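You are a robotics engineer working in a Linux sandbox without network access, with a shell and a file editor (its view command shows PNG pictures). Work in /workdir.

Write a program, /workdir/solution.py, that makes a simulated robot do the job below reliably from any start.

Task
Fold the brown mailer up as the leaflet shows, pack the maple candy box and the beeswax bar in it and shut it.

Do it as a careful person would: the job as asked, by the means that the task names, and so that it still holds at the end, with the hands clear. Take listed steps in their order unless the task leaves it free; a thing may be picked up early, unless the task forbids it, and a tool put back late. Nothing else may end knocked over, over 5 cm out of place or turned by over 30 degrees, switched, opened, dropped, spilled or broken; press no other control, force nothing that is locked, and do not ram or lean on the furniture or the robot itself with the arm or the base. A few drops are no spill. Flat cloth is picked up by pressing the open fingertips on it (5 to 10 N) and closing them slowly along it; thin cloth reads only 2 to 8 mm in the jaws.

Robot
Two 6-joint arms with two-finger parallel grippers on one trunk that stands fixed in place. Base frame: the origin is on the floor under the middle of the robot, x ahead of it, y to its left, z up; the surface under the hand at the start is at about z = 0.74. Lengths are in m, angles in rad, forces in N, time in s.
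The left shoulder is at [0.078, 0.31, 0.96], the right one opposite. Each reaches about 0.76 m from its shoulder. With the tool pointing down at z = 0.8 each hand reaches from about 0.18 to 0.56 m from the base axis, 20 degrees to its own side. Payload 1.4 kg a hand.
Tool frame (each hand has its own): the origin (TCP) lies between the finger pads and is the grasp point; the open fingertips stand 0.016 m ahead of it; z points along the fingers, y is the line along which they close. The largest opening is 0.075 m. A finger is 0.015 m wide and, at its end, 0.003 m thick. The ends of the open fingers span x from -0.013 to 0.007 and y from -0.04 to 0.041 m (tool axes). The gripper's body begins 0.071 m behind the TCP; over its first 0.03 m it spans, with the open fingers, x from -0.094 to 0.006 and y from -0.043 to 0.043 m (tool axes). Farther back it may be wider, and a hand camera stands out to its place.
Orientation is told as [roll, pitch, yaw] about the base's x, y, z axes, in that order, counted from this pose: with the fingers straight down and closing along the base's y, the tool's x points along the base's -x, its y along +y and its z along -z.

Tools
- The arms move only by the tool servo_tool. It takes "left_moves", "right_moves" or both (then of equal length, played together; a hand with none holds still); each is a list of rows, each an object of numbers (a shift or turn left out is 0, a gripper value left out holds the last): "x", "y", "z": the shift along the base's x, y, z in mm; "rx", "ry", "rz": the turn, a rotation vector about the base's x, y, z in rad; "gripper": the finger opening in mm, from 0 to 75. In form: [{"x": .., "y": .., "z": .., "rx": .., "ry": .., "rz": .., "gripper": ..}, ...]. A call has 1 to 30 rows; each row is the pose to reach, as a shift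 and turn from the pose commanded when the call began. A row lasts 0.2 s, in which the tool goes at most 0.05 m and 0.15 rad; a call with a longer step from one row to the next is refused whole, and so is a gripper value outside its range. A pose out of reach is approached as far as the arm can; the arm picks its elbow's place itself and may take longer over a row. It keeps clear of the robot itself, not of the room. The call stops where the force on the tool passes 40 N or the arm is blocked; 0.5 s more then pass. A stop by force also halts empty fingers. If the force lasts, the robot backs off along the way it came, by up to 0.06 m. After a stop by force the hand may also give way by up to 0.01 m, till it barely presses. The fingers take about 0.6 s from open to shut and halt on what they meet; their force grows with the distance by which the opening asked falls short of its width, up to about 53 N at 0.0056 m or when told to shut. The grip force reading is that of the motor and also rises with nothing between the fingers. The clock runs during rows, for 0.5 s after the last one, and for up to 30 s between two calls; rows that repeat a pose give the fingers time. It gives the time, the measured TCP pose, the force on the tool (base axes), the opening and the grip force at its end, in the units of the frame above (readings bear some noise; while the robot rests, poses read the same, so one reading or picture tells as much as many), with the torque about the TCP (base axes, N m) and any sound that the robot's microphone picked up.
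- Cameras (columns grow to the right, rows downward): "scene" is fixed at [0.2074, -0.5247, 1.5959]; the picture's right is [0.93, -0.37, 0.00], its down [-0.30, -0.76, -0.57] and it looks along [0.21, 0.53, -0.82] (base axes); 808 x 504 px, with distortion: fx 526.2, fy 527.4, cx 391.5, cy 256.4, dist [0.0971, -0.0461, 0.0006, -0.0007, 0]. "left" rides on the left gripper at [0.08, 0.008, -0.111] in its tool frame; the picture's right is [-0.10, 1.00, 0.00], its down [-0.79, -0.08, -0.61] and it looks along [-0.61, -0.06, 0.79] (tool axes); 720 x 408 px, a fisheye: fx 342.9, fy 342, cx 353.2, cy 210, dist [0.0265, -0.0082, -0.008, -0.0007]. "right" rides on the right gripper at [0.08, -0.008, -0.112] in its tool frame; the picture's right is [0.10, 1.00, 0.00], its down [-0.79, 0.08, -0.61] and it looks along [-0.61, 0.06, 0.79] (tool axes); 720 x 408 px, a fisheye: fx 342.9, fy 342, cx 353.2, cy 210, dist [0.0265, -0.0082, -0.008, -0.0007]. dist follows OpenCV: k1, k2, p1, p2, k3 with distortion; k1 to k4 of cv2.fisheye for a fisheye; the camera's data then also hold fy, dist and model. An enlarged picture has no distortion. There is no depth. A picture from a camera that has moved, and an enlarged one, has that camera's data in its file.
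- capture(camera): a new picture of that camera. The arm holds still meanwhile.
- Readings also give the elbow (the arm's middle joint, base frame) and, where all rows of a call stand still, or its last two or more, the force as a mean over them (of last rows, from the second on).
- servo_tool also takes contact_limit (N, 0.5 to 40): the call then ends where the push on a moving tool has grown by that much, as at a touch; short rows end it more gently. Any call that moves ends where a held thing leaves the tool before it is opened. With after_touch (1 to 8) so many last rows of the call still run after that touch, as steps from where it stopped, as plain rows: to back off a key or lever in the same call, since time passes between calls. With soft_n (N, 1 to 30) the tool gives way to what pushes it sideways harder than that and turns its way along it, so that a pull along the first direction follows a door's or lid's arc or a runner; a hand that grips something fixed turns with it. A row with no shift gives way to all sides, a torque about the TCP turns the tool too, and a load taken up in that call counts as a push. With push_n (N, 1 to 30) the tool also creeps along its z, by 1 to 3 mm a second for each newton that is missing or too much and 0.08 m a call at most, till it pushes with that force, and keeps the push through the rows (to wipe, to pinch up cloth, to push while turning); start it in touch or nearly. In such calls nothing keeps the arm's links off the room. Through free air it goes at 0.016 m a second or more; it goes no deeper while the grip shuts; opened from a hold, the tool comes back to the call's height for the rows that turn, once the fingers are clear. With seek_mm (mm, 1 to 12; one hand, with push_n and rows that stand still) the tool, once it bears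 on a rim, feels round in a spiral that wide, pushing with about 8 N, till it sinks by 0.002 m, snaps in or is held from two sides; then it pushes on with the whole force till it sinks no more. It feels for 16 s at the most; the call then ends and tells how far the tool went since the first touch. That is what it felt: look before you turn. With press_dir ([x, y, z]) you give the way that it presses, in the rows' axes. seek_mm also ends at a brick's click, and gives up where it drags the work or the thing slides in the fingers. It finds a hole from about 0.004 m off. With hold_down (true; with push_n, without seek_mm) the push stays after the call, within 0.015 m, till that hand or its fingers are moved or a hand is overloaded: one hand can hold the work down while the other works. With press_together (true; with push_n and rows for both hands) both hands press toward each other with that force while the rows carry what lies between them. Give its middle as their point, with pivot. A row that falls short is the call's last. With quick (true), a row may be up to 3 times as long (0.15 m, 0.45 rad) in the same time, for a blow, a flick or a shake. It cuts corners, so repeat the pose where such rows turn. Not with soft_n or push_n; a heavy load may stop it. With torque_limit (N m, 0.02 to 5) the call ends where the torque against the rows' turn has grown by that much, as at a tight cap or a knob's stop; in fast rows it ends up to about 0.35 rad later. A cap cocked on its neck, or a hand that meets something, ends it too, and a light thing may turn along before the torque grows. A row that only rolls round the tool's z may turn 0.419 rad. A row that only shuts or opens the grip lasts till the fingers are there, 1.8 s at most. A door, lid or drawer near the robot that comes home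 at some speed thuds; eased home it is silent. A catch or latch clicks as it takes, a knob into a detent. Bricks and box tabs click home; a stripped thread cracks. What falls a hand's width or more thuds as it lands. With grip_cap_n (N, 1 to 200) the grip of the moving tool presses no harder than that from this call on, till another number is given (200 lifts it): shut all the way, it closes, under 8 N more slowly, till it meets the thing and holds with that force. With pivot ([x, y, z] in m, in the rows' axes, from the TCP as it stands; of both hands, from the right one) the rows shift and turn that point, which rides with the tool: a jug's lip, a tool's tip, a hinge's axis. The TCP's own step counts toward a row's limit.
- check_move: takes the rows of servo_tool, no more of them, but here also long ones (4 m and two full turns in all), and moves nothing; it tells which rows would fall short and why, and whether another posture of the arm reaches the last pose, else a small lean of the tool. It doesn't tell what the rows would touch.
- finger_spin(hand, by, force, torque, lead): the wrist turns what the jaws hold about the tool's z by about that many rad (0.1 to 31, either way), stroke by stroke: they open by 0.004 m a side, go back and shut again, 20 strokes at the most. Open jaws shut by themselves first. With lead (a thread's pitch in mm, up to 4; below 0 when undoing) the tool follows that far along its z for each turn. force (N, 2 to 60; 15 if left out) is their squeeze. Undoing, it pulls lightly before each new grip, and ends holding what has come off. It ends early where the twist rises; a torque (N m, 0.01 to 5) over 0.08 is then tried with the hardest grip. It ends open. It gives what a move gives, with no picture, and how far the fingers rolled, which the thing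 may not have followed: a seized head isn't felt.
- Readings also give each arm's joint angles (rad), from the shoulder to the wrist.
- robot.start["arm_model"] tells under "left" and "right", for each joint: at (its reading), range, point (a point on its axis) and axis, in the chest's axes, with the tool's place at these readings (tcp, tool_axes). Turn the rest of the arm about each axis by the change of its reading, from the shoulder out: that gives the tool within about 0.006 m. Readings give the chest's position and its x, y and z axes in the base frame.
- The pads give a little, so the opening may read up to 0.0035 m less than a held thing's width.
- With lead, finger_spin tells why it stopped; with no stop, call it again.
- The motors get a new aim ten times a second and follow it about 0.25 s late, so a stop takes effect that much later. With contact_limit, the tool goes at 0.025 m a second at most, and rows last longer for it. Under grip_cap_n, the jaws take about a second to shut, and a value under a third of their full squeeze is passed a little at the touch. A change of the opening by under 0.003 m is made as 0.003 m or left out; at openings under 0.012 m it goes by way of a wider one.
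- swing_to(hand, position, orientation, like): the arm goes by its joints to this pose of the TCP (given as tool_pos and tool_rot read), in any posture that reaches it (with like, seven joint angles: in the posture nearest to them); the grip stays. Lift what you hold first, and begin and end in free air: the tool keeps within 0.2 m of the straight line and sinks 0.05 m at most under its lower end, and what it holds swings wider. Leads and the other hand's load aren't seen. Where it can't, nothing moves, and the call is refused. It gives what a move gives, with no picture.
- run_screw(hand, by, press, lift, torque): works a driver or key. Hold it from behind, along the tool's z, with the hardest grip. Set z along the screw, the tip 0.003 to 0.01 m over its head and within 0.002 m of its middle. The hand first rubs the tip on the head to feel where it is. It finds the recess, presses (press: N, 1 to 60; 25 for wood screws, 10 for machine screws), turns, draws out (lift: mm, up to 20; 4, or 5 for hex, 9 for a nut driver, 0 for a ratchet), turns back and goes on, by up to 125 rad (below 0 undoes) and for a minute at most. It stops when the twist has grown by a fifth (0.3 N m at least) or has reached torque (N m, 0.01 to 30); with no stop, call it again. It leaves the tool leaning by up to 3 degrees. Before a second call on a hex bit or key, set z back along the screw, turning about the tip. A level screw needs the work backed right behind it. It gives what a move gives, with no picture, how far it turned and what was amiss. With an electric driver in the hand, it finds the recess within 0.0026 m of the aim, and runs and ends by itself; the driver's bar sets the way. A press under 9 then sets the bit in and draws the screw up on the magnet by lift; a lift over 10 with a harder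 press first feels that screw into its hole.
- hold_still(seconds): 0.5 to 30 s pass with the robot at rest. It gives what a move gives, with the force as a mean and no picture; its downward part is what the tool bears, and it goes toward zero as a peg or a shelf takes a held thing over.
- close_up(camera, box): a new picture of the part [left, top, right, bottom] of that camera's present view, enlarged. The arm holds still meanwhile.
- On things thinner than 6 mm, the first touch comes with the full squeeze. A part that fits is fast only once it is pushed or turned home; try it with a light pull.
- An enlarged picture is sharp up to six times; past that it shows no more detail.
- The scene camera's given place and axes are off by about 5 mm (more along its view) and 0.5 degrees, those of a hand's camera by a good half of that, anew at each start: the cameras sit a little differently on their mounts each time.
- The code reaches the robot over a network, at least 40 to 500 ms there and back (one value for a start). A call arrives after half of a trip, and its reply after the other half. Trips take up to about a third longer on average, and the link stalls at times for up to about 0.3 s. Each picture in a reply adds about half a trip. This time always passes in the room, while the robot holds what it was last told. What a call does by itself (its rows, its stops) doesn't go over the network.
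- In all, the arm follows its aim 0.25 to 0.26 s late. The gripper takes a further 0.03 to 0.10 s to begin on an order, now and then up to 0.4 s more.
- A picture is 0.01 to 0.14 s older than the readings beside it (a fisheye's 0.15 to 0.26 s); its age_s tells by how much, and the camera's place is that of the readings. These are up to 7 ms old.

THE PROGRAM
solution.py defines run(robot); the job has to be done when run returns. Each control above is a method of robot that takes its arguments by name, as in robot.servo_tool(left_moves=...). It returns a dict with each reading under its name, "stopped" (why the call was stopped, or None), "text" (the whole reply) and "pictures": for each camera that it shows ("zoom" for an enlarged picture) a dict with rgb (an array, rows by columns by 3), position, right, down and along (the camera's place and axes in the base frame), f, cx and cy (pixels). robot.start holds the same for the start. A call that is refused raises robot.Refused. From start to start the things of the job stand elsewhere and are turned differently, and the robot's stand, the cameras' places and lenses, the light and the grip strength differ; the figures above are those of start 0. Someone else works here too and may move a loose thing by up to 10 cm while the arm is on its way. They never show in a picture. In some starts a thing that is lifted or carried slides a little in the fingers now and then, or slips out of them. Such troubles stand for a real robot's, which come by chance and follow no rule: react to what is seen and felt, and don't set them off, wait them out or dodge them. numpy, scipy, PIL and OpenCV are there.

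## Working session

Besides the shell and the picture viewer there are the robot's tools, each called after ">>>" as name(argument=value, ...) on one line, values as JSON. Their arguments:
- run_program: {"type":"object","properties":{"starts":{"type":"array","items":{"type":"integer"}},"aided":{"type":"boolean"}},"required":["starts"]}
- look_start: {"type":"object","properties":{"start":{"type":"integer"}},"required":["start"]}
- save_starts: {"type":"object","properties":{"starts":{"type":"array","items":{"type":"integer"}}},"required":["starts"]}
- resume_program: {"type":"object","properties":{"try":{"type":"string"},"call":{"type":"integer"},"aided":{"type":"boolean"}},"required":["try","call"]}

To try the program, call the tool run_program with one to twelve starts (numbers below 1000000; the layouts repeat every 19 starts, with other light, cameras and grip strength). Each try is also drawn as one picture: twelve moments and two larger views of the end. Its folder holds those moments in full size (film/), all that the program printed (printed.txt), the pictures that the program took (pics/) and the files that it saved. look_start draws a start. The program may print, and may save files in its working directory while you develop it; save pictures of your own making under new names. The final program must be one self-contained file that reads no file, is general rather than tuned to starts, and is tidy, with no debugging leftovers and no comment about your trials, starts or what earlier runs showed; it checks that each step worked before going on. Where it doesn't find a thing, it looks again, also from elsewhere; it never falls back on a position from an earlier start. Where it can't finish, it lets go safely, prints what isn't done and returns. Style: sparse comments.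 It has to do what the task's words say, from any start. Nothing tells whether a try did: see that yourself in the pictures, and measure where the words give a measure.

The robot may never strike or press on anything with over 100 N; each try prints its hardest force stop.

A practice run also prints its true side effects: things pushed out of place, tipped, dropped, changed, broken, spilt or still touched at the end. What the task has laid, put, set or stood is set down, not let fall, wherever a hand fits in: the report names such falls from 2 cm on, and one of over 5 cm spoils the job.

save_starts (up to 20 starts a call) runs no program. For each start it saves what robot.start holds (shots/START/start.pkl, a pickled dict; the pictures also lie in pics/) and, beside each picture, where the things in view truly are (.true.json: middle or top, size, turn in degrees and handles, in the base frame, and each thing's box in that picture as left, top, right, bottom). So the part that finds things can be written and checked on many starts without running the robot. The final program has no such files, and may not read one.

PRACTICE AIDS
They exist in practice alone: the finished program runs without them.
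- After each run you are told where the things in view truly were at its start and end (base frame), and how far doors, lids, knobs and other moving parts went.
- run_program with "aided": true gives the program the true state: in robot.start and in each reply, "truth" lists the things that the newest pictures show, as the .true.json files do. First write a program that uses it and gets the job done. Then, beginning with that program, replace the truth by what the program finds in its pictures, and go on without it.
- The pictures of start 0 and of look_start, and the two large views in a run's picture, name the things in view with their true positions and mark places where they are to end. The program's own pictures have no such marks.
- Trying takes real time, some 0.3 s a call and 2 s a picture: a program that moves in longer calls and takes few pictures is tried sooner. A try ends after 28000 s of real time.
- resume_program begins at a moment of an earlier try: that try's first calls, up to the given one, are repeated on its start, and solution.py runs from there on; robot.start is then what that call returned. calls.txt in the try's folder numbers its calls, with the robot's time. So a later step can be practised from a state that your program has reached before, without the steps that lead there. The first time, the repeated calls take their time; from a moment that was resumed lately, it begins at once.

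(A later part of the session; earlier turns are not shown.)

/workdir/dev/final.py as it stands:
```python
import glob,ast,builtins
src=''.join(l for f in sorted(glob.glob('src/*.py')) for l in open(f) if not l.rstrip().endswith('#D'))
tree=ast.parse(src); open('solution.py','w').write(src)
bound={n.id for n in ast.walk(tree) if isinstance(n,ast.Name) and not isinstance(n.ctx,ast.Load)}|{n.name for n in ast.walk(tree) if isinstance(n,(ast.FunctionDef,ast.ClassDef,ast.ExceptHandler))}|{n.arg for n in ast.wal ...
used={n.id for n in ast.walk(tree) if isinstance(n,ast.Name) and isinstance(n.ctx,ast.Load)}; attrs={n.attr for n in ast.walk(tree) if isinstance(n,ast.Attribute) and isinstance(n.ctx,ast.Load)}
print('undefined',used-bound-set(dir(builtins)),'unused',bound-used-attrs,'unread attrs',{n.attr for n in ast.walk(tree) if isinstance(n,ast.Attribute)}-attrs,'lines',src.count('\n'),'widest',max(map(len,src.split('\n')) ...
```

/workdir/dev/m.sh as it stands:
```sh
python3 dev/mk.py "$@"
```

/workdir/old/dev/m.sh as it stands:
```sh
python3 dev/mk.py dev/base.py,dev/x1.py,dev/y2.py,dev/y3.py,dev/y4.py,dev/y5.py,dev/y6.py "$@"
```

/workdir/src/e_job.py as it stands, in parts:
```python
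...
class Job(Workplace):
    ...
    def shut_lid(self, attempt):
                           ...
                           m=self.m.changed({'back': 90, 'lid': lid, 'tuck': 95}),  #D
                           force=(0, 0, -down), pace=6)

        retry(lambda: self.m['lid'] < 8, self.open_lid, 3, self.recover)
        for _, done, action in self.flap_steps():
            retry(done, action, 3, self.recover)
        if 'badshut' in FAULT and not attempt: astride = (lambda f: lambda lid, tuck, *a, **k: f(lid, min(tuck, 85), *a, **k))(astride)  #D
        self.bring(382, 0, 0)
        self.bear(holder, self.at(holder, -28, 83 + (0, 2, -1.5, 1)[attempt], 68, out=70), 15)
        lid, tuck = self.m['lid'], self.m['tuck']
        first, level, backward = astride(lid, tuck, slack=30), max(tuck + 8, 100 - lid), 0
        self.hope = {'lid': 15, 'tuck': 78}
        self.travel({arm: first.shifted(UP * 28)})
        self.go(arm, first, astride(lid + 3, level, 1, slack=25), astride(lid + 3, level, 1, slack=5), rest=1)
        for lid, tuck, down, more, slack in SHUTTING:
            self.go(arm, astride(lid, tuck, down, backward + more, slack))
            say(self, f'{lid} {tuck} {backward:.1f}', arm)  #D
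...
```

>>> resume_program(try="108_start103", call=364, aided=true)

```text
start 103: the program ran to its end; ended at 965 s after 34 calls; force stops 0; side effects: none; picture: runs/120_start103/film.png
truly, at the start (base frame, m): brown mailer middle [0.282, -0.075, 0.741], turned -76.0 degrees; maple candy box middle [0.562, 0.224, 0.749], turned 131.0 degrees; brown mailer inside top [0.286, -0.075, 0.743], turned -76.0 degrees; beeswax bar middle [0.49, -0.401, 0.748], turned -177.0 degrees; brown mailer right inner wall middle [0.327, -0.259, 0.741], turned to 0.0 degrees (shut 90.0, open 0.0); brown mailer right wall top middle [0.319, -0.226, 0.741], turned to 0.0 degrees (shut 90.0, open 0.0); brown mailer right front ear middle [0.226, -0.201, 0.741], turned to -0.0 degrees (shut 90.0, open 0.0); brown mailer right outer wall middle [0.31, -0.192, 0.741], turned to -0.0 degrees (shut 90.0, open 0.0); brown mailer left inner wall middle [0.237, 0.108, 0.741], turned to 0.0 degrees (shut 90.0, open 0.0)
truly, at the end (base frame, m): brown mailer right wall top middle [0.387, -0.084, 0.804], turned to 93.7 degrees (shut 90.0, open 0.0); brown mailer left wall top middle [0.391, 0.087, 0.804], turned to 93.7 degrees (shut 90.0, open 0.0); brown mailer right outer wall middle [0.387, -0.087, 0.773], turned to 89.6 degrees (shut 90.0, open 0.0); brown mailer left outer wall middle [0.391, 0.09, 0.773], turned to 89.6 degrees (shut 90.0, open 0.0); brown mailer right lid wing middle [0.389, -0.075, 0.779], turned to 91.2 degrees (shut 90.0, open 0.0); brown mailer right inner wall middle [0.387, -0.08, 0.773], turned to 85.6 degrees (shut 90.0, open 0.0); brown mailer left lid wing middle [0.392, 0.078, 0.779], turned to 92.6 degrees (shut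 90.0, open 0.0); brown mailer left inner wall middle [0.391, 0.083, 0.773], turned to 85.6 degrees (shut 90.0, open 0.0); brown mailer lid middle [0.389, 0.002, 0.802], turned to 91.3 degrees (shut 90.0, open 0.0); brown mailer back wall middle [0.442, 0.001, 0.773], turned to 91.1 degrees (shut 90.0, open 0.0); brown mailer tuck flap middle [0.338, 0.003, 0.772], turned to 88.3 degrees (shut 90.0, open 0.0); brown mailer front wall middle [0.335, 0.003, 0.773], turned to 89.2 degrees (shut 90.0, open 0.0); leaflet middle [0.687, -0.101, 0.873], turned -93.0 degrees
truly, parts that move: brown mailer right inner wall turns from 90 (shut) to 0 (open) degrees: 0 at the start, 0 to 85.6 on the way, 85.6 at the end; brown mailer right wall top turns from 90 (shut) to 0 (open) degrees: 0 at the start, 0 to 93.8 on the way, 93.7 at the end; brown mailer right front ear turns from 90 (shut) to 0 (open) degrees: -0 at the start, -0 to 89.5 on the way, 89.5 at the end; brown mailer right outer wall turns from 90 (shut) to 0 (open) degrees: -0 at the start, -0 to 89.6 on the way, 89.6 at the end; brown mailer left inner wall turns from 90 (shut) to 0 (open) degrees: 0 at the start, 0 to 85.6 on the way, 85.6 at the end; brown mailer left lid wing turns from 90 (shut) to 0 (open) degrees: 92.6 at the start, 92.6 to 92.6 on the way, 92.6 at the end; brown mailer right lid wing turns from 90 (shut) to 0 (open) degrees: 91.2 at the start, 91.2 to 91.2 on the way, 91.2 at the end; brown mailer left wall top turns from 90 (shut) to 0 (open) degrees: 94.9 at the start, 93.7 to 94.9 on the way, 93.7 at the end
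```

```bash
cd /workdir && for r in 119 120; do cut -c1-200 runs/${r}_start103/printed.txt | grep -v '^ *$'; done
```

```text
   saw graft 0 0 [-0.   1.2  0.1] 
377   923s hold       l [-30.5  79.3  66.9] e[-2.5 -0.2 -1.1] F[-1.6  2.3 19.7] g0 | 389,2,1,-1d,t0 front=90 back=91 lid=-11 tuck=72 Lfe=90 Lo=90 Lt=95 Li=86 Lw=93 Rfe=90? Ro=90 Rt=94 Ri=86? Rw=91
380   930s 12 110 0.0 r [ 23.2  -6.  146.8] e[ 1.  -6.   4.9] F[-2.5  0.7  1.9] g46 | 389,2,0,-1d,t0 lid=6 tuck=110
381   932s 25 112 -0.1 r [  8.8  -3.9 129.9] e[ 1.1 -3.9  5.2] F[-1.1  1.   2.2] g52 | 389,2,0,-1d,t0 lid=19 tuck=113
382   934s 33 117 -0.2 r [  1.4  -2.  118.1] e[ 1.5 -2.   1.8] F[ 2.  -1.7  2.5] g48 | 389,2,0,-1d,t0 lid=29 tuck=121
383   935s 39 124 -0.3 r [ -3.2  -1.8 110.7] e[ 0.8 -1.8  1.9] F[ 0.4 -1.8  1.9] g42 | 389,2,1,-1d,t0 lid=36 tuck=127
384   936s 43 128 -0.3 r [ -2.1  -1.4 107.6] e[ 3.4 -1.4  3.3] F[ 1.  -0.7  2.3] g39 | 389,2,0,-1d,t0 tuck=133
385   937s 52 124 -0.5 r [ -6.1  -1.4 101. ] e[ 6.4 -1.4  6.4] F[ 2.8 -2.3  2.7] g43 | 388,1,0,-2d,t0 lid=40
386   939s 62 121 -0.5 r [-14.3  -1.2  87.9] e[ 3.5 -1.2  5.4] F[ 1.8 -1.4  2. ] g44 | 388,1,0,-2d,t0 lid=54 tuck=130
387   940s 69 119 -0.5 r [-21.4  -1.   71.3] e[-1.2 -1.  -2.2] F[ 1.9 -0.8  2.3] g46 | 388,1,0,-2d,t0 lid=70 tuck=124
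389   952s held       r [-32.5   0.3  63.4] e[10.9  0.3 -2.5] F[ 0.4  0.1 12.8] g75 | 388,1,0,-2d,t0 lid=91 tuck=88
   saw shut 1 0 [-1.2  1.6  0. ] 
398   965s = shut     | 388,1,0,-2d,t0 
real 84
   saw graft 0 0 [-0.2  1.4  0.2] 
377   923s hold       l [-24.7  86.8  65.7] e[ 3.3  0.3 -2.3] F[-0.9  0.1 16.7] g0 | 389,2,0,-1d,t0 front=90 back=91 lid=-11 tuck=72 Lfe=90 Lo=90 Lt=95 Li=85 Lw=93 Rfe=90? Ro=90 Rt=94 Ri=86? Rw=91
380   930s 12 110 0.0 r [ 23.8  -5.4 146.9] e[ 1.6 -5.4  5. ] F[-2.7 -0.   2. ] g46 | 389,2,0,-1d,t0 lid=6 tuck=110
381   932s 25 112 -0.2 r [  9.2  -3.6 129.1] e[ 1.4 -3.6  4.4] F[-3.1  0.5  0.8] g52 | 389,2,0,-1d,t0 lid=19 tuck=113
382   933s 33 117 -0.3 r [ -1.3  -2.5 118.2] e[-1.2 -2.5  1.9] F[ 1.4 -1.8  1.3] g48 | 389,2,0,-1d,t0 lid=31 tuck=117
383   934s 39 124 -0.0 r [ -5.3  -1.8 111.8] e[-1.2 -1.8  3. ] F[ 1.3 -1.4  2.3] g44 | 389,2,0,-1d,t0 lid=37 tuck=123
384   936s 43 128 0.1 r [ -5.5  -1.4 108.1] e[ 0.1 -1.4  3.8] F[ 0.6 -0.6  2.6] g41 | 389,2,0,-1d,t0 lid=40 tuck=128
385   937s 52 124 0.1 r [-10.4  -1.4  99.1] e[ 2.1 -1.4  4.6] F[ 0.3 -1.5  3.3] g45 | 389,2,0,-1d,t0 lid=45 tuck=126
386   938s 62 121 -0.2 r [-17.   -1.2  86.3] e[ 0.8 -1.2  3.8] F[-0.4 -1.8  2.8] g45 | 389,2,0,-1d,t0 lid=57 tuck=124
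387   940s 69 119 -0.2 r [-23.7  -1.3  70.5] e[-3.4 -1.3 -3. ] F[ 1.3 -0.9  4.7] g45 | 389,2,0,-1d,t0 lid=72 tuck=119
389   951s held       r [-32.5   0.7  63.2] e[10.9  0.7 -2.7] F[1.  0.5 8.1] g75 | 389,2,0,-1d,t0 lid=91 tuck=88
   saw shut 1 0 [-0.7  1.3  0. ] 
398   965s = shut     | 389,2,0,-1d,t0 
real 92
```

```bash
cd /workdir && sed -i 's/83 + (0, 2, -1.5, 1)\[attempt\]/(84, 86, 82.5, 85)[attempt]/' src/e_job.py && S=11 LIM=-4 timeout 500 python3 dev/dry.py 2>&1 | tail -8 | cut -c1-200; python3 dev/final.py && cp solution.py old/final_121.py
```

```text
Traceback (most recent call last):
  File "/workdir/dev/dry.py", line 43, in <module>
    if RESUME: job=restored(Stub()); steps=todo(job)
                   ~~~~~~~~^^^^^^^^
  File "<string>", line 1740, in restored
  File "<string>", line 347, in read
TypeError: 'function' object is not subscriptable
undefined set() unused {None, '__getitem__', '_', 'run'} unread attrs set() lines 1587 widest 120
```

```bash
cd /workdir && cat dev/dry.py | head -70; dev/m.sh -; S=11 LIM=-4 timeout 500 python3 dev/dry.py 2>&1 | tail -28 | cut -c1-200; python3 dev/final.py
```

```text
# dry run of solution.py (dev build): kinematic room, arm-arm room and card room.  S=start when not resumed
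import sys,os,json
exec(open('/workdir/solution.py').read())
_p=open('/workdir/dev/plan.py').read().replace("exec(open('/workdir/src/a_core.py').read())",''); _g=dict(globals()); exec(_p,_g)
ACC={}; IMS=[]; DRAW=sys.argv[1:]; LIM=float(os.environ.get('LIM',-2))
_at=Workplace.at
def at(self,*a,**k):
    x=_at(self,*a,**k); x.m=k.get('m') if isinstance(k.get('m'),Mailer) else None; return x
Workplace.at=at
def move(self,paths,**kw):
    for i in range(max(map(len,paths.values()))):
        goals={a:p[min(i,len(p)-1)] for a,p in paths.items()}
        n=int(max(a.aim.steps_to(g,25,.2) for a,g in goals.items()))+1
        for t in np.arange(1,n+1)/n:
            cur={a:a.aim.toward(goals[a],t) if a in goals else a.aim for a in self.arms}
            for a,g in goals.items():
                c=cur[a]; q,mg=inverse(a.side,c.p,c.R); B=_g['dense'](a.side,q,c.gap,0,20); m=getattr(g,'m',None) or self.m; self.shown=m
                d={'far':590-(lambda b:(b[:,0]+b[:,3])[b[:,2]<1000].max(initial=0))(a.balls(c)),'room':a.room(c)-28,'sing':(min(q[4],np.pi-q[4])-.3)*100,'arms':room_between(a.balls(c),self.other(a).balls(cur[self.other(a)]))-22,'table':(B[:,2]-B[:,3]).min()-740}
                if t==1 or not getattr(g,'m',None): d|={short(k):v for k,v in _g['card_clear'](m,B[:-34]).items()}|{'body/'+short(k):v-5 for k,v in _g['card_clear'](m,a.balls(c)[40:]).items()}
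                if 'pa' not in self.step: d|={'item':min(room_between(a.balls(c),it.balls()) for it in self.items)-10}
                for k,v in d.items():
                    k=a.name[0]+':'+k
                    if v<ACC.get(k,(1e9,))[0]: ACC[k]=(v,i)
        for a,g in goals.items(): a.aim=g; a.p,a.R,a.gap=g.p,g.R,max(g.gap,{'C':54,'B':40}.get(self.step[-1],2))
Job.move=move; Job.settle=lambda s,a:None; Job.wait=lambda s,t:None; Job.view=lambda s,a:None
dev_look=keep=lambda *a:None
def measure(b,h,*a): return b.changed(h),0
NUDGED=set()
def find_item(item,view,floor=0):
    if floor:
        bad=item not in NUDGED; return 1,Place(*job.m.world([-5*bad+2,job.berth(item)-15*bad*np.sign(job.berth(item)),0])[:2],job.m.yaw+10*bad)
    return 1,item.place
_n=Job.nudge; Job.nudge=lambda s,i:(NUDGED.add(i),_n(s,i))
dev_item=lambda *a:None
def say(j,tag,arm=None,finger=0):
    bad=[f'{k} {v:.0f}@{i}' for k,(v,i) in sorted(ACC.items(),key=lambda kv:kv[1]) if v<LIM]
    if bad: print(f'{j.step:6s}{tag:10s}',', '.join(bad[:5]),inverse(arm.side,arm.aim.p,arm.aim.R)[0].round(2).tolist() if arm and any('room' in b or 'sing' in b for b in bad) else '')
    ACC.clear()
    if j.step+':'+tag in DRAW: IMS.extend(_g['view'](getattr(j,'shown',j.m),[a.balls(a.aim) for a in j.arms],az,el,(400,330),.7) for az,el in ((180,10),(270,5),(180,89)))
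class Stub:
    n=0; time=0; T={}
    def __getattr__(s,k): return lambda **kw:{}
if RESUME: job=restored(Stub()); steps=todo(job)
else:
    S=os.environ.get('S','4'); r=Stub(); r.start=pickle.load(open(f'shots/{S}/start.pkl','rb')); job=Job(r); T={}
    for cam in('scene','left','right'):
        d=json.load(open(f'shots/{S}/pics/000_{cam}.true.json')); T|={t['name']:t for t in (d if isinstance(d,list) else d.get('things',d))}
    t=T['brown mailer']; job.m=Mailer(dict(x=t['centre'][0]*1000,y=t['centre'][1]*1000,yaw=t['yaw']+90)); job.far=job.m['x']+325; job.bare=(GRID[...,0]>job.m['x']-170)&(abs(GRID[...,1])<510)
    for it in job.items: t=T[it.name]; it.place=Place(t['centre'][0]*1000,t['centre'][1]*1000,t['yaw'])
    for a in job.arms: a.aim=job.at(a,*SEARCH[0],gap=75,m=ROOM)
    steps=todo(job)[1:]; job.seen=job.m
job.reply={"text":""}
for job.step,step_ in steps:
    t0=time.time()
    try: step_[2](0)
    except Trouble as e: print(job.step,'TROUBLE',e)
    say(job,'end')
if IMS: _g['sheet'](IMS)
if os.environ.get('RESHUT'):
    job.seen=job.m=job.m.changed({'lid':54,'tuck':49}); job.step='reshut'; job.shut_lid(1); say(job,'end')
rollL set        r:front -5@1 
rollL squeezed   l:Lbe -7@8 
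rollL palm 2.0   l:body/Lfe -4@0 
rollL palm       l:body/Lfe -4@0 
rollL palm 2.0   l:body/Lfe -4@0 
rollL palm       l:body/Lfe -4@0 
rollL square 3 2.0 l:Lbe -5@0 
rollL palm 2.0   l:Lbe -5@0 
rollL palm       l:body/Lfe -4@0 
rollL end        r:front -5@0 
rollR set        l:front -5@0 
rollR squeezed   r:Rbe -7@8 
rollR palm 2.0   r:body/Rfe -4@0 
rollR palm       r:body/Rfe -4@0 
rollR square -3 2.0 r:body/Rfe -4@0 
rollR palm 2.0   r:body/Rfe -4@0 
rollR palm       r:body/Rfe -4@0 
rollR square 3 2.0 r:Rbe -5@0, r:body/Rfe -4@0 
rollR palm 2.0   r:Rbe -5@0 
rollR palm       r:body/Rfe -4@0 
rollR end        l:front -4@0, r:body/Rfe -4@0 
wingL held       l:body/Lw -13@5, l:Lw -8@5 
wingL opened     l:body/Lw -12@0, l:Lw -7@0 
wingR held       r:body/Rw -13@5, r:Rw -6@1 
wingR opened     r:body/Rw -12@0 
tuck  held       r:body/lid -19@12, r:body/tuck -17@11, r:lid -14@12, r:tuck -12@11, r:body/Rw -6@12 
tuck  end        r:body/tuck -19@0, r:tuck -14@0, r:lid -13@0, r:body/lid -10@0 
shut  end        r:tuck -5@0 
undefined set() unused {None, '_', '__getitem__', 'run'} unread attrs set() lines 1587 widest 120
```

>>> run_program(starts=[112,113,114,115,116,117,118,119,120,121,122,123])

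```text
start 112: the program ran to its end; ended at 926 s after 378 calls; force stops 0; side effects: none; picture: runs/121_start112/film.png
truly, at the start (base frame, m): brown mailer middle [0.255, 0.002, 0.741], turned -113.0 degrees; maple candy box middle [0.313, 0.281, 0.749], turned 131.0 degrees; brown mailer inside top [0.259, 0.001, 0.743], turned -113.0 degrees; beeswax bar middle [0.41, -0.349, 0.748], turned -18.0 degrees; brown mailer left outer wall middle [0.301, 0.113, 0.741], turned to -0.0 degrees (shut 90.0, open 0.0); brown mailer left front ear middle [0.219, 0.135, 0.741], turned to -0.0 degrees (shut 90.0, open 0.0); brown mailer left wall top middle [0.315, 0.145, 0.741], turned to 0.0 degrees (shut 90.0, open 0.0); brown mailer front wall middle [0.176, 0.035, 0.741], turned to 0.0 degrees (shut 90.0, open 0.0); brown mailer left back ear middle [0.374, 0.07, 0.741], turned to 0.0 degrees (shut 90.0, open 0.0); brown mailer left inner wall middle [0.328, 0.177, 0.741], turned to 0.0 degrees (shut 90.0, open 0.0); brown mailer right back ear middle [0.291, -0.13, 0.741], turned to 0.0 degrees (shut 90.0, open 0.0); brown mailer back wall middle [0.334, -0.031, 0.741], turned to -0.0 degrees (shut 90.0, open 0.0); brown mailer right lid wing middle [0.373, -0.155, 0.741], turned to 0.0 degrees (shut 90.0, open 0.0); brown mailer right wall top middle [0.195, -0.141, 0.741], turned to 0.0 degrees (shut 90.0, open 0.0); brown mailer right outer wall middle [0.209, -0.108, 0.741], turned to -0.0 degrees (shut 90.0, open 0.0); brown mailer right inner wall middle [0.182, -0.172, 0.741], turned to 0.0 degrees (shut 90.0, open 0.0)
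truly, at the end (base frame, m): brown mailer left wall top middle [0.385, 0.084, 0.804], turned to 93.8 degrees (shut 90.0, open 0.0); brown mailer right wall top middle [0.383, -0.087, 0.804], turned to 93.7 degrees (shut 90.0, open 0.0); brown mailer left outer wall middle [0.385, 0.087, 0.773], turned to 89.6 degrees (shut 90.0, open 0.0); brown mailer right outer wall middle [0.383, -0.09, 0.773], turned to 89.6 degrees (shut 90.0, open 0.0); brown mailer left lid wing middle [0.386, 0.075, 0.779], turned to 90.8 degrees (shut 90.0, open 0.0); brown mailer left inner wall middle [0.385, 0.08, 0.773], turned to 85.6 degrees (shut 90.0, open 0.0); brown mailer right lid wing middle [0.384, -0.078, 0.779], turned to 91.3 degrees (shut 90.0, open 0.0); brown mailer right inner wall middle [0.383, -0.083, 0.773], turned to 85.6 degrees (shut 90.0, open 0.0); brown mailer lid middle [0.385, -0.002, 0.802], turned to 91.3 degrees (shut 90.0, open 0.0); brown mailer tuck flap middle [0.333, -0.001, 0.772], turned to 88.3 degrees (shut 90.0, open 0.0); brown mailer front wall middle [0.33, -0.001, 0.773], turned to 89.3 degrees (shut 90.0, open 0.0); leaflet middle [0.687, -0.059, 0.873], turned -91.0 degrees
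truly, parts that move: brown mailer left outer wall turns from 90 (shut) to 0 (open) degrees: -0 at the start, -1.3 to 90.5 on the way, 89.6 at the end; brown mailer left front ear turns from 90 (shut) to 0 (open) degrees: -0 at the start, -26.4 to 160 on the way, 89.5 at the end; brown mailer left wall top turns from 90 (shut) to 0 (open) degrees: 0 at the start, -0.4 to 94.9 on the way, 93.8 at the end; brown mailer front wall turns from 90 (shut) to 0 (open) degrees: 0 at the start, 0 to 145.9 on the way, 89.3 at the end; brown mailer left back ear turns from 90 (shut) to 0 (open) degrees: 0 at the start, -22 to 152 on the way, 89.5 at the end; brown mailer left inner wall turns from 90 (shut) to 0 (open) degrees: 0 at the start, 0 to 110.6 on the way, 85.6 at the end; brown mailer right back ear turns from 90 (shut) to 0 (open) degrees: 0 at the start, -22 to 151.1 on the way, 89.5 at the end; brown mailer back wall turns from 90 (shut) to 0 (open) degrees: -0 at the start, -0 to 109.2 on the way, 91.1 at the end

start 113: the program ran to its end; ended at 972 s after 385 calls; force stops 0; side effects: none; picture: runs/121_start113/film.png
truly, at the start (base frame, m): brown mailer middle [0.243, -0.047, 0.741], turned -120.0 degrees; maple candy box middle [0.542, 0.247, 0.749], turned -99.0 degrees; brown mailer inside top [0.247, -0.049, 0.743], turned -120.0 degrees; beeswax bar middle [0.473, -0.316, 0.748], turned -106.0 degrees; brown mailer lid middle [0.391, -0.131, 0.741], turned to -0.0 degrees (shut 90.0, open 0.0); brown mailer right lid wing middle [0.341, -0.218, 0.741], turned to 0.0 degrees (shut 90.0, open 0.0); brown mailer back wall middle [0.318, -0.089, 0.741], turned to -0.0 degrees (shut 90.0, open 0.0); brown mailer right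 back ear middle [0.263, -0.183, 0.741], turned to 0.0 degrees (shut 90.0, open 0.0); brown mailer tuck flap middle [0.46, -0.17, 0.741], turned to -0.0 degrees (shut 90.0, open 0.0); brown mailer left lid wing middle [0.44, -0.044, 0.741], turned to 0.0 degrees (shut 90.0, open 0.0); brown mailer left back ear middle [0.37, 0.006, 0.741], turned to 0.0 degrees (shut 90.0, open 0.0); brown mailer right outer wall middle [0.184, -0.151, 0.741], turned to -0.0 degrees (shut 90.0, open 0.0); brown mailer right wall top middle [0.167, -0.182, 0.741], turned to 0.0 degrees (shut 90.0, open 0.0); brown mailer right inner wall middle [0.15, -0.211, 0.741], turned to 0.0 degrees (shut 90.0, open 0.0); brown mailer left outer wall middle [0.303, 0.057, 0.741], turned to -0.0 degrees (shut 90.0, open 0.0); brown mailer front wall middle [0.169, -0.005, 0.741], turned to 0.0 degrees (shut 90.0, open 0.0)
truly, at the end (base frame, m): brown mailer left wall top middle [0.378, 0.083, 0.804], turned to 93.5 degrees (shut 90.0, open 0.0); brown mailer right wall top middle [0.377, -0.088, 0.804], turned to 93.7 degrees (shut 90.0, open 0.0); brown mailer left outer wall middle [0.378, 0.086, 0.773], turned to 89.6 degrees (shut 90.0, open 0.0); brown mailer right outer wall middle [0.377, -0.091, 0.773], turned to 89.6 degrees (shut 90.0, open 0.0); brown mailer left inner wall middle [0.378, 0.079, 0.773], turned to 85.8 degrees (shut 90.0, open 0.0); brown mailer left lid wing middle [0.379, 0.073, 0.779], turned to 93.4 degrees (shut 90.0, open 0.0); brown mailer right lid wing middle [0.378, -0.079, 0.779], turned to 90.7 degrees (shut 90.0, open 0.0); brown mailer right inner wall middle [0.377, -0.084, 0.773], turned to 85.6 degrees (shut 90.0, open 0.0); brown mailer lid middle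 [0.378, -0.002, 0.802], turned to 91.3 degrees (shut 90.0, open 0.0); brown mailer back wall middle [0.431, -0.003, 0.773], turned to 91.1 degrees (shut 90.0, open 0.0); brown mailer tuck flap middle [0.326, -0.002, 0.772], turned to 88.3 degrees (shut 90.0, open 0.0); brown mailer front wall middle [0.323, -0.002, 0.773], turned to 89.3 degrees (shut 90.0, open 0.0); leaflet middle [0.692, -0.053, 0.873], turned -93.0 degrees
truly, parts that move: brown mailer lid turns from 90 (shut) to 0 (open) degrees: -0 at the start, -59.9 to 91.4 on the way, 91.3 at the end; brown mailer right lid wing turns from 90 (shut) to 0 (open) degrees: 0 at the start, -25.3 to 153.1 on the way, 90.7 at the end; brown mailer back wall turns from 90 (shut) to 0 (open) degrees: -0 at the start, -0 to 109.5 on the way, 91.1 at the end; brown mailer right back ear turns from 90 (shut) to 0 (open) degrees: 0 at the start, -27.5 to 151.9 on the way, 89.5 at the end; brown mailer tuck flap turns from 90 (shut) to 0 (open) degrees: -0 at the start, -0 to 128.8 on the way, 88.3 at the end; brown mailer left lid wing turns from 90 (shut) to 0 (open) degrees: 0 at the start, -0.9 to 157.6 on the way, 93.4 at the end; brown mailer left back ear turns from 90 (shut) to 0 (open) degrees: 0 at the start, -25.2 to 154.3 on the way, 89.5 at the end; brown mailer right outer wall turns from 90 (shut) to 0 (open) degrees: -0 at the start, -0 to 90.4 on the way, 89.6 at the end

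start 114: the program ran to its end; ended at 926 s after 368 calls; force stops 0; side effects: none; picture: runs/121_start114/film.png
truly, at the start (base frame, m): brown mailer middle [0.299, -0.036, 0.741], turned -99.0 degrees; maple candy box middle [0.567, 0.174, 0.749], turned 167.0 degrees; brown mailer inside top [0.303, -0.036, 0.743], turned -99.0 degrees; beeswax bar middle [0.351, -0.324, 0.748], turned -42.0 degrees; brown mailer right outer wall middle [0.281, -0.154, 0.741], turned to -0.0 degrees (shut 90.0, open 0.0); brown mailer right wall top middle [0.276, -0.189, 0.741], turned to 0.0 degrees (shut 90.0, open 0.0); brown mailer right back ear middle [0.366, -0.156, 0.741], turned to 0.0 degrees (shut 90.0, open 0.0); brown mailer right inner wall middle [0.271, -0.223, 0.741], turned to 0.0 degrees (shut 90.0, open 0.0); brown mailer right front ear middle [0.2, -0.131, 0.741], turned to -0.0 degrees (shut 90.0, open 0.0); brown mailer back wall middle [0.384, -0.049, 0.741], turned to -0.0 degrees (shut 90.0, open 0.0); brown mailer right lid wing middle [0.452, -0.16, 0.741], turned to 0.0 degrees (shut 90.0, open 0.0); brown mailer front wall middle [0.215, -0.023, 0.741], turned to 0.0 degrees (shut 90.0, open 0.0); brown mailer lid middle [0.467, -0.061, 0.741], turned to -0.0 degrees (shut 90.0, open 0.0); brown mailer left back ear middle [0.399, 0.059, 0.741], turned to 0.0 degrees (shut 90.0, open 0.0); brown mailer left outer wall middle [0.318, 0.083, 0.741], turned to -0.0 degrees (shut 90.0, open 0.0); brown mailer left front ear middle [0.233, 0.084, 0.741], turned to -0.0 degrees (shut 90.0, open 0.0)
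truly, at the end (base frame, m): brown mailer left wall top middle [0.385, 0.089, 0.804], turned to 93.7 degrees (shut 90.0, open 0.0); brown mailer right wall top middle [0.382, -0.081, 0.804], turned to 93.7 degrees (shut 90.0, open 0.0); brown mailer left outer wall middle [0.385, 0.092, 0.773], turned to 89.6 degrees (shut 90.0, open 0.0); brown mailer right outer wall middle [0.382, -0.085, 0.773], turned to 89.6 degrees (shut 90.0, open 0.0); brown mailer left lid wing middle [0.386, 0.081, 0.779], turned to 91.0 degrees (shut 90.0, open 0.0); brown mailer right lid wing middle [0.383, -0.072, 0.779], turned to 91.8 degrees (shut 90.0, open 0.0); brown mailer left inner wall middle [0.385, 0.085, 0.773], turned to 85.6 degrees (shut 90.0, open 0.0); brown mailer right inner wall middle [0.382, -0.077, 0.773], turned to 85.6 degrees (shut 90.0, open 0.0); brown mailer lid middle [0.384, 0.004, 0.802], turned to 91.3 degrees (shut 90.0, open 0.0); brown mailer back wall middle [0.437, 0.003, 0.773], turned to 91.1 degrees (shut 90.0, open 0.0); brown mailer tuck flap middle [0.332, 0.005, 0.772], turned to 88.3 degrees (shut 90.0, open 0.0); brown mailer front wall middle [0.329, 0.005, 0.773], turned to 89.3 degrees (shut 90.0, open 0.0); leaflet middle [0.757, 0.045, 0.873], turned -92.0 degrees
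truly, parts that move: brown mailer right outer wall turns from 90 (shut) to 0 (open) degrees: -0 at the start, -0 to 90.4 on the way, 89.6 at the end; brown mailer right wall top turns from 90 (shut) to 0 (open) degrees: 0 at the start, -0.2 to 97.8 on the way, 93.7 at the end; brown mailer right back ear turns from 90 (shut) to 0 (open) degrees: 0 at the start, -27.5 to 153.5 on the way, 89.5 at the end; brown mailer right inner wall turns from 90 (shut) to 0 (open) degrees: 0 at the start, 0 to 107.3 on the way, 85.6 at the end; brown mailer right front ear turns from 90 (shut) to 0 (open) degrees: -0 at the start, -23.2 to 154.7 on the way, 89.5 at the end; brown mailer back wall turns from 90 (shut) to 0 (open) degrees: -0 at the start, -0 to 108.9 on the way, 91.1 at the end; brown mailer right lid wing turns from 90 (shut) to 0 (open) degrees: 0 at the start, -25.3 to 154.8 on the way, 91.8 at the end; brown mailer front wall turns from 90 (shut) to 0 (open) degrees: 0 at the start, 0 to 144.8 on the way, 89.3 at the end

start 115: the program ran to its end; ended at 979 s after 378 calls; force stops 0; side effects: none; picture: runs/121_start115/film.png
truly, at the start (base frame, m): brown mailer middle [0.337, -0.004, 0.741], turned -107.0 degrees; maple candy box middle [0.325, 0.377, 0.749], turned -147.0 degrees; brown mailer inside top [0.341, -0.005, 0.743], turned -107.0 degrees; beeswax bar middle [0.572, -0.384, 0.748], turned -78.0 degrees; brown mailer right wall top middle [0.293, -0.152, 0.741], turned to 0.0 degrees (shut 90.0, open 0.0); brown mailer right outer wall middle [0.303, -0.119, 0.741], turned to -0.0 degrees (shut 90.0, open 0.0); brown mailer right inner wall middle [0.284, -0.185, 0.741], turned to 0.0 degrees (shut 90.0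, open 0.0); brown mailer right back ear middle [0.387, -0.132, 0.741], turned to 0.0 degrees (shut 90.0, open 0.0); brown mailer right front ear middle [0.226, -0.084, 0.741], turned to -0.0 degrees (shut 90.0, open 0.0); brown mailer left front ear middle [0.288, 0.124, 0.741], turned to -0.0 degrees (shut 90.0, open 0.0); brown mailer front wall middle [0.256, 0.021, 0.741], turned to 0.0 degrees (shut 90.0, open 0.0); brown mailer left outer wall middle [0.372, 0.111, 0.741], turned to -0.0 degrees (shut 90.0, open 0.0); brown mailer left wall top middle [0.382, 0.145, 0.741], turned to 0.0 degrees (shut 90.0, open 0.0); brown mailer right lid wing middle [0.472, -0.148, 0.741], turned to 0.0 degrees (shut 90.0, open 0.0); brown mailer back wall middle [0.42, -0.028, 0.741], turned to -0.0 degrees (shut 90.0, open 0.0); brown mailer left inner wall middle [0.391, 0.178, 0.741], turned to 0.0 degrees (shut 90.0, open 0.0)
truly, at the end (base frame, m): brown mailer right wall top middle [0.382, -0.087, 0.804], turned to 93.5 degrees (shut 90.0, open 0.0); brown mailer left wall top middle [0.388, 0.083, 0.804], turned to 93.5 degrees (shut 90.0, open 0.0); brown mailer right outer wall middle [0.382, -0.091, 0.773], turned to 89.6 degrees (shut 90.0, open 0.0); brown mailer left outer wall middle [0.388, 0.086, 0.773], turned to 89.6 degrees (shut 90.0, open 0.0); brown mailer right lid wing middle [0.383, -0.079, 0.779], turned to 90.1 degrees (shut 90.0, open 0.0); brown mailer right inner wall middle [0.382, -0.083, 0.773], turned to 85.9 degrees (shut 90.0, open 0.0); brown mailer left lid wing middle [0.389, 0.074, 0.779], turned to 91.8 degrees (shut 90.0, open 0.0); brown mailer left inner wall middle [0.388, 0.079, 0.773], turned to 85.8 degrees (shut 90.0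, open 0.0); brown mailer lid middle [0.385, -0.002, 0.802], turned to 91.3 degrees (shut 90.0, open 0.0); brown mailer back wall middle [0.438, -0.004, 0.773], turned to 91.1 degrees (shut 90.0, open 0.0); brown mailer front wall middle [0.331, 0.0, 0.773], turned to 89.3 degrees (shut 90.0, open 0.0); leaflet middle [0.734, -0.002, 0.873], turned -84.0 degrees
truly, parts that move: brown mailer right wall top turns from 90 (shut) to 0 (open) degrees: 0 at the start, -0.4 to 97.2 on the way, 93.5 at the end; brown mailer right outer wall turns from 90 (shut) to 0 (open) degrees: -0 at the start, -0 to 90.4 on the way, 89.6 at the end; brown mailer right inner wall turns from 90 (shut) to 0 (open) degrees: 0 at the start, -0.1 to 108.2 on the way, 85.9 at the end; brown mailer right back ear turns from 90 (shut) to 0 (open) degrees: 0 at the start, -23.7 to 150 on the way, 89.5 at the end; brown mailer right front ear turns from 90 (shut) to 0 (open) degrees: -0 at the start, -12 to 154 on the way, 89.5 at the end; brown mailer left front ear turns from 90 (shut) to 0 (open) degrees: -0 at the start, -12 to 162 on the way, 89.9 at the end; brown mailer front wall turns from 90 (shut) to 0 (open) degrees: 0 at the start, 0 to 140.7 on the way, 89.3 at the end; brown mailer left outer wall turns from 90 (shut) to 0 (open) degrees: -0 at the start, -1.6 to 90.6 on the way, 89.6 at the end

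start 116: the program ran to its end; ended at 1005 s after 386 calls; force stops 0; side effects: none; picture: runs/121_start116/film.png
truly, at the start (base frame, m): brown mailer middle [0.301, -0.056, 0.741], turned -66.0 degrees; maple candy box middle [0.441, 0.218, 0.749], turned 11.0 degrees; brown mailer inside top [0.304, -0.054, 0.743], turned -66.0 degrees; beeswax bar middle [0.406, -0.349, 0.748], turned 169.0 degrees; brown mailer right front ear middle [0.268, -0.189, 0.741], turned to -0.0 degrees (shut 90.0, open 0.0); brown mailer right outer wall middle [0.349, -0.166, 0.741], turned to -0.0 degrees (shut 90.0, open 0.0); brown mailer right wall top middle [0.363, -0.198, 0.741], turned to 0.0 degrees (shut 90.0, open 0.0); brown mailer front wall middle [0.223, -0.09, 0.741], turned to 0.0 degrees (shut 90.0, open 0.0); brown mailer right inner wall middle [0.377, -0.229, 0.741], turned to 0.0 degrees (shut 90.0, open 0.0); brown mailer right back ear middle [0.422, -0.122, 0.741], turned to 0.0 degrees (shut 90.0, open 0.0); brown mailer back wall middle [0.379, -0.021, 0.741], turned to -0.0 degrees (shut 90.0, open 0.0); brown mailer left front ear middle [0.18, 0.01, 0.741], turned to -0.0 degrees (shut 90.0, open 0.0); brown mailer left outer wall middle [0.252, 0.054, 0.741], turned to -0.0 degrees (shut 90.0, open 0.0); brown mailer right lid wing middle [0.496, -0.079, 0.741], turned to 0.0 degrees (shut 90.0, open 0.0); brown mailer lid middle [0.456, 0.012, 0.741], turned to -0.0 degrees (shut 90.0, open 0.0); brown mailer left back ear middle [0.334, 0.077, 0.741], turned to 0.0 degrees (shut 90.0, open 0.0)
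truly, at the end (base frame, m): brown mailer left wall top middle [0.377, 0.082, 0.804], turned to 93.6 degrees (shut 90.0, open 0.0); brown mailer right wall top middle [0.376, -0.088, 0.804], turned to 93.4 degrees (shut 90.0, open 0.0); brown mailer left outer wall middle [0.377, 0.085, 0.773], turned to 89.6 degrees (shut 90.0, open 0.0); brown mailer right outer wall middle [0.376, -0.092, 0.773], turned to 89.6 degrees (shut 90.0, open 0.0); brown mailer left lid wing middle [0.378, 0.073, 0.779], turned to 91.8 degrees (shut 90.0, open 0.0); brown mailer left inner wall middle [0.377, 0.078, 0.773], turned to 85.7 degrees (shut 90.0, open 0.0); brown mailer right inner wall middle [0.376, -0.085, 0.773], turned to 85.9 degrees (shut 90.0, open 0.0); brown mailer right lid wing middle [0.377, -0.078, 0.779], turned to 94.3 degrees (shut 90.0, open 0.0); brown mailer lid middle [0.377, -0.003, 0.802], turned to 91.3 degrees (shut 90.0, open 0.0); brown mailer front wall middle [0.322, -0.003, 0.773], turned to 89.2 degrees (shut 90.0, open 0.0); leaflet middle [0.699, -0.174, 0.873], turned -89.0 degrees
truly, parts that move: brown mailer right front ear turns from 90 (shut) to 0 (open) degrees: -0 at the start, -18.1 to 151.9 on the way, 89.5 at the end; brown mailer right outer wall turns from 90 (shut) to 0 (open) degrees: -0 at the start, -0 to 90.4 on the way, 89.6 at the end; brown mailer right wall top turns from 90 (shut) to 0 (open) degrees: 0 at the start, -0.4 to 99.1 on the way, 93.4 at the end; brown mailer front wall turns from 90 (shut) to 0 (open) degrees: 0 at the start, 0 to 142.9 on the way, 89.2 at the end; brown mailer right inner wall turns from 90 (shut) to 0 (open) degrees: 0 at the start, 0 to 106.2 on the way, 85.9 at the end; brown mailer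 right back ear turns from 90 (shut) to 0 (open) degrees: 0 at the start, -30 to 151.2 on the way, 89.5 at the end; brown mailer back wall turns from 90 (shut) to 0 (open) degrees: -0 at the start, -0 to 111 on the way, 91.2 at the end; brown mailer left front ear turns from 90 (shut) to 0 (open) degrees: -0 at the start, -18.1 to 159.2 on the way, 89.5 at the end

start 117: the program ran to its end; ended at 955 s after 385 calls; force stops 0; side effects: none; picture: runs/121_start117/film.png
truly, at the start (base frame, m): brown mailer middle [0.364, 0.088, 0.741], turned -66.0 degrees; maple candy box middle [0.574, 0.357, 0.749], turned -54.0 degrees; brown mailer inside top [0.367, 0.09, 0.743], turned -66.0 degrees; beeswax bar middle [0.463, -0.2, 0.748], turned -125.0 degrees; brown mailer left inner wall middle [0.286, 0.261, 0.741], turned to 0.0 degrees (shut 90.0, open 0.0); end wall middle [0.415, -0.73, 0.798], turned -90.0 degrees; brown mailer left wall top middle [0.3, 0.229, 0.741], turned to 0.0 degrees (shut 90.0, open 0.0); brown mailer left back ear middle [0.396, 0.222, 0.741], turned to 0.0 degrees (shut 90.0, open 0.0); comb frame middle [0.415, -0.77, 0.792], turned -90.0 degrees; brown mailer left outer wall middle [0.315, 0.198, 0.741], turned to -0.0 degrees (shut 90.0, open 0.0); brown mailer left lid wing middle [0.477, 0.249, 0.741], turned to 0.0 degrees (shut 90.0, open 0.0)
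truly, at the end (base frame, m): brown mailer middle [0.38, -0.004, 0.741], turned -90.0 degrees; brown mailer right wall top middle [0.38, -0.089, 0.804], turned to 93.6 degrees (shut 90.0, open 0.0); brown mailer left wall top middle [0.38, 0.081, 0.804], turned to 93.3 degrees (shut 90.0, open 0.0); brown mailer right outer wall middle [0.38, -0.093, 0.773], turned to 89.6 degrees (shut 90.0, open 0.0); brown mailer left outer wall middle [0.38, 0.085, 0.773], turned to 89.6 degrees (shut 90.0, open 0.0); brown mailer right inner wall middle [0.38, -0.085, 0.773], turned to 85.8 degrees (shut 90.0, open 0.0); brown mailer left lid wing middle [0.381, 0.072, 0.779], turned to 92.0 degrees (shut 90.0, open 0.0); brown mailer left inner wall middle [0.38, 0.077, 0.773], turned to 86.1 degrees (shut 90.0, open 0.0); brown mailer lid middle [0.38, -0.004, 0.802], turned to 91.4 degrees (shut 90.0, open 0.0); brown mailer back wall middle [0.433, -0.004, 0.773], turned to 91.1 degrees (shut 90.0, open 0.0); brown mailer tuck flap middle [0.329, -0.004, 0.772], turned to 88.2 degrees (shut 90.0, open 0.0); brown mailer front wall middle [0.325, -0.004, 0.773], turned to 89.3 degrees (shut 90.0, open 0.0); leaflet middle [0.81, 0.082, 0.873], turned -89.0 degrees
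truly, parts that move: brown mailer left inner wall turns from 90 (shut) to 0 (open) degrees: 0 at the start, 0 to 110.4 on the way, 86.1 at the end; brown mailer left wall top turns from 90 (shut) to 0 (open) degrees: 0 at the start, -0.4 to 94.9 on the way, 93.3 at the end; brown mailer left back ear turns from 90 (shut) to 0 (open) degrees: 0 at the start, -29.1 to 153.1 on the way, 89.5 at the end; brown mailer left outer wall turns from 90 (shut) to 0 (open) degrees: -0 at the start, -1.4 to 90.5 on the way, 89.6 at the end; brown mailer left lid wing turns from 90 (shut) to 0 (open) degrees: 0 at the start, 0 to 155.6 on the way, 92 at the end; brown mailer left front ear turns from 90 (shut) to 0 (open) degrees: -0 at the start, -22.4 to 158.6 on the way, 89.6 at the end; brown mailer back wall turns from 90 (shut) to 0 (open) degrees: -0 at the start, -0 to 112.4 on the way, 91.1 at the end; brown mailer lid turns from 90 (shut) to 0 (open) degrees: -0 at the start, -60.2 to 91.5 on the way, 91.4 at the end

start 118: the program ran to its end; ended at 951 s after 384 calls; force stops 0; side effects: none; picture: runs/121_start118/film.png
truly, at the start (base frame, m): brown mailer middle [0.419, 0.02, 0.741], turned -72.0 degrees; maple candy box middle [0.542, 0.26, 0.749], turned -105.0 degrees; brown mailer inside top [0.423, 0.021, 0.743], turned -72.0 degrees; beeswax bar middle [0.485, -0.336, 0.748], turned 107.0 degrees; brown mailer right front ear middle [0.372, -0.109, 0.741], turned to -0.0 degrees (shut 90.0, open 0.0); brown mailer front wall middle [0.338, -0.006, 0.741], turned to 0.0 degrees (shut 90.0, open 0.0); brown mailer right outer wall middle [0.455, -0.094, 0.741], turned to -0.0 degrees (shut 90.0, open 0.0); brown mailer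 right wall top middle [0.466, -0.128, 0.741], turned to 0.0 degrees (shut 90.0, open 0.0); brown mailer right inner wall middle [0.476, -0.16, 0.741], turned to 0.0 degrees (shut 90.0, open 0.0); brown mailer left front ear middle [0.306, 0.098, 0.741], turned to -0.0 degrees (shut 90.0, open 0.0); brown mailer right back ear middle [0.532, -0.058, 0.741], turned to 0.0 degrees (shut 90.0, open 0.0); brown mailer back wall middle [0.5, 0.046, 0.741], turned to -0.0 degrees (shut 90.0, open 0.0); brown mailer left inner wall middle [0.361, 0.2, 0.741], turned to 0.0 degrees (shut 90.0, open 0.0); brown mailer left outer wall middle [0.382, 0.134, 0.741], turned to -0.0 degrees (shut 90.0, open 0.0); brown mailer left wall top middle [0.372, 0.167, 0.741], turned to 0.0 degrees (shut 90.0, open 0.0); brown mailer right lid wing middle [0.611, -0.024, 0.741], turned to 0.0 degrees (shut 90.0, open 0.0)
truly, at the end (base frame, m): brown mailer right wall top middle [0.394, -0.083, 0.804], turned to 93.4 degrees (shut 90.0, open 0.0); brown mailer left wall top middle [0.395, 0.088, 0.804], turned to 93.5 degrees (shut 90.0, open 0.0); brown mailer right outer wall middle [0.394, -0.086, 0.773], turned to 89.6 degrees (shut 90.0, open 0.0); brown mailer right lid wing middle [0.395, -0.074, 0.779], turned to 91.3 degrees (shut 90.0, open 0.0); brown mailer left outer wall middle [0.395, 0.091, 0.773], turned to 89.6 degrees (shut 90.0, open 0.0); brown mailer right inner wall middle [0.394, -0.079, 0.773], turned to 85.9 degrees (shut 90.0, open 0.0); brown mailer left lid wing middle [0.396, 0.079, 0.779], turned to 92.2 degrees (shut 90.0, open 0.0); brown mailer left inner wall middle [0.395, 0.084, 0.773], turned to 85.9 degrees (shut 90.0, open 0.0); brown mailer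 lid middle [0.395, 0.003, 0.802], turned to 91.3 degrees (shut 90.0, open 0.0); brown mailer back wall middle [0.448, 0.002, 0.773], turned to 91.1 degrees (shut 90.0, open 0.0); brown mailer tuck flap middle [0.343, 0.003, 0.772], turned to 88.3 degrees (shut 90.0, open 0.0); brown mailer front wall middle [0.34, 0.003, 0.773], turned to 89.3 degrees (shut 90.0, open 0.0); leaflet middle [0.811, 0.002, 0.873], turned -90.0 degrees
truly, parts that move: brown mailer right front ear turns from 90 (shut) to 0 (open) degrees: -0 at the start, -70.1 to 157.2 on the way, 89.5 at the end; brown mailer front wall turns from 90 (shut) to 0 (open) degrees: 0 at the start, 0 to 158.6 on the way, 89.3 at the end; brown mailer right outer wall turns from 90 (shut) to 0 (open) degrees: -0 at the start, -0 to 90.4 on the way, 89.6 at the end; brown mailer right wall top turns from 90 (shut) to 0 (open) degrees: 0 at the start, -0.1 to 98.6 on the way, 93.4 at the end; brown mailer right inner wall turns from 90 (shut) to 0 (open) degrees: 0 at the start, 0 to 108.6 on the way, 85.9 at the end; brown mailer left front ear turns from 90 (shut) to 0 (open) degrees: -0 at the start, -70.1 to 158.1 on the way, 89.7 at the end; brown mailer right back ear turns from 90 (shut) to 0 (open) degrees: 0 at the start, -23.4 to 152.6 on the way, 89.5 at the end; brown mailer back wall turns from 90 (shut) to 0 (open) degrees: -0 at the start, -0 to 110.1 on the way, 91.1 at the end

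start 119: the program ran to its end; ended at 962 s after 384 calls; force stops 0; side effects: none; picture: runs/121_start119/film.png
truly, at the start (base frame, m): brown mailer middle [0.343, 0.1, 0.741], turned -98.0 degrees; maple candy box middle [0.53, 0.317, 0.749], turned 69.0 degrees; brown mailer inside top [0.347, 0.1, 0.743], turned -98.0 degrees; beeswax bar middle [0.499, -0.14, 0.748], turned 108.0 degrees; brown mailer left inner wall middle [0.368, 0.288, 0.741], turned to 0.0 degrees (shut 90.0, open 0.0); end wall middle [0.365, -0.73, 0.798], turned -90.0 degrees; brown mailer left wall top middle [0.364, 0.254, 0.741], turned to 0.0 degrees (shut 90.0, open 0.0); brown mailer right inner wall middle [0.319, -0.087, 0.741], turned to 0.0 degrees (shut 90.0, open 0.0); comb frame middle [0.365, -0.77, 0.792], turned -90.0 degrees; brown mailer left front ear middle [0.274, 0.219, 0.741], turned to -0.0 degrees (shut 90.0, open 0.0); brown mailer left outer wall middle [0.359, 0.219, 0.741], turned to -0.0 degrees (shut 90.0, open 0.0); brown mailer right wall top middle [0.323, -0.053, 0.741], turned to 0.0 degrees (shut 90.0, open 0.0); entrance wall middle [0.365, -0.81, 0.798], turned -90.0 degrees
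truly, at the end (base frame, m): brown mailer right wall top middle [0.386, -0.09, 0.804], turned to 93.7 degrees (shut 90.0, open 0.0); brown mailer left wall top middle [0.386, 0.081, 0.804], turned to 93.4 degrees (shut 90.0, open 0.0); brown mailer right outer wall middle [0.385, -0.093, 0.773], turned to 89.6 degrees (shut 90.0, open 0.0); brown mailer left outer wall middle [0.386, 0.084, 0.773], turned to 89.6 degrees (shut 90.0, open 0.0); brown mailer right lid wing middle [0.387, -0.081, 0.779], turned to 92.3 degrees (shut 90.0, open 0.0); brown mailer right inner wall middle [0.386, -0.086, 0.773], turned to 85.6 degrees (shut 90.0, open 0.0); brown mailer left inner wall middle [0.386, 0.077, 0.773], turned to 85.9 degrees (shut 90.0, open 0.0); brown mailer lid middle [0.386, -0.005, 0.802], turned to 91.3 degrees (shut 90.0, open 0.0); brown mailer front wall middle [0.331, -0.004, 0.773], turned to 89.2 degrees (shut 90.0, open 0.0); leaflet middle [0.744, 0.015, 0.873], turned -92.0 degrees
truly, parts that move: brown mailer left inner wall turns from 90 (shut) to 0 (open) degrees: 0 at the start, 0 to 110 on the way, 85.9 at the end; brown mailer left wall top turns from 90 (shut) to 0 (open) degrees: 0 at the start, -0.1 to 94.9 on the way, 93.4 at the end; brown mailer right inner wall turns from 90 (shut) to 0 (open) degrees: 0 at the start, -0.1 to 105 on the way, 85.6 at the end; brown mailer left front ear turns from 90 (shut) to 0 (open) degrees: -0 at the start, -18.1 to 161.9 on the way, 89.6 at the end; brown mailer left outer wall turns from 90 (shut) to 0 (open) degrees: -0 at the start, -1.6 to 90.6 on the way, 89.6 at the end; brown mailer right wall top turns from 90 (shut) to 0 (open) degrees: 0 at the start, -0.3 to 98.8 on the way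, 93.7 at the end; brown mailer left back ear turns from 90 (shut) to 0 (open) degrees: 0 at the start, -27.5 to 156.9 on the way, 89.5 at the end; brown mailer front wall turns from 90 (shut) to 0 (open) degrees: 0 at the start, 0 to 142.9 on the way, 89.2 at the end

start 120: the program ran to its end; ended at 963 s after 384 calls; force stops 0; side effects: none; picture: runs/121_start120/film.png
truly, at the start (base frame, m): brown mailer middle [0.441, 0.099, 0.741], turned -94.0 degrees; maple candy box middle [0.404, 0.36, 0.749], turned -173.0 degrees; brown mailer inside top [0.445, 0.098, 0.743], turned -94.0 degrees; beeswax bar middle [0.523, -0.285, 0.748], turned -178.0 degrees; brown mailer right front ear middle [0.35, -0.004, 0.741], turned to -0.0 degrees (shut 90.0, open 0.0); brown mailer right inner wall middle [0.429, -0.09, 0.741], turned to 0.0 degrees (shut 90.0, open 0.0); brown mailer right wall top middle [0.431, -0.056, 0.741], turned to 0.0 degrees (shut 90.0, open 0.0); brown mailer right outer wall middle [0.433, -0.021, 0.741], turned to -0.0 degrees (shut 90.0, open 0.0); brown mailer front wall middle [0.356, 0.104, 0.741], turned to 0.0 degrees (shut 90.0, open 0.0); brown mailer right back ear middle [0.518, -0.015, 0.741], turned to 0.0 degrees (shut 90.0, open 0.0); brown mailer back wall middle [0.527, 0.093, 0.741], turned to -0.0 degrees (shut 90.0, open 0.0); brown mailer right lid wing middle [0.604, -0.013, 0.741], turned to 0.0 degrees (shut 90.0, open 0.0); brown mailer left front ear middle [0.364, 0.213, 0.741], turned to -0.0 degrees (shut 90.0, open 0.0); brown mailer left inner wall middle [0.454, 0.287, 0.741], turned to 0.0 degrees (shut 90.0, open 0.0); brown mailer left outer wall middle [0.449, 0.218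, 0.741], turned to -0.0 degrees (shut 90.0, open 0.0); brown mailer left wall top middle [0.451, 0.253, 0.741], turned to 0.0 degrees (shut 90.0, open 0.0)
truly, at the end (base frame, m): brown mailer right wall top middle [0.372, -0.093, 0.804], turned to 93.2 degrees (shut 90.0, open 0.0); brown mailer left wall top middle [0.378, 0.077, 0.804], turned to 93.7 degrees (shut 90.0, open 0.0); brown mailer right outer wall middle [0.372, -0.097, 0.773], turned to 89.6 degrees (shut 90.0, open 0.0); brown mailer left outer wall middle [0.379, 0.08, 0.773], turned to 89.6 degrees (shut 90.0, open 0.0); brown mailer right inner wall middle [0.372, -0.09, 0.773], turned to 86.2 degrees (shut 90.0, open 0.0); brown mailer left inner wall middle [0.378, 0.073, 0.773], turned to 85.6 degrees (shut 90.0, open 0.0); brown mailer lid middle [0.376, -0.008, 0.802], turned to 91.4 degrees (shut 90.0, open 0.0); brown mailer back wall middle [0.429, -0.01, 0.773], turned to 91.1 degrees (shut 90.0, open 0.0); brown mailer front wall middle [0.321, -0.006, 0.773], turned to 89.3 degrees (shut 90.0, open 0.0)
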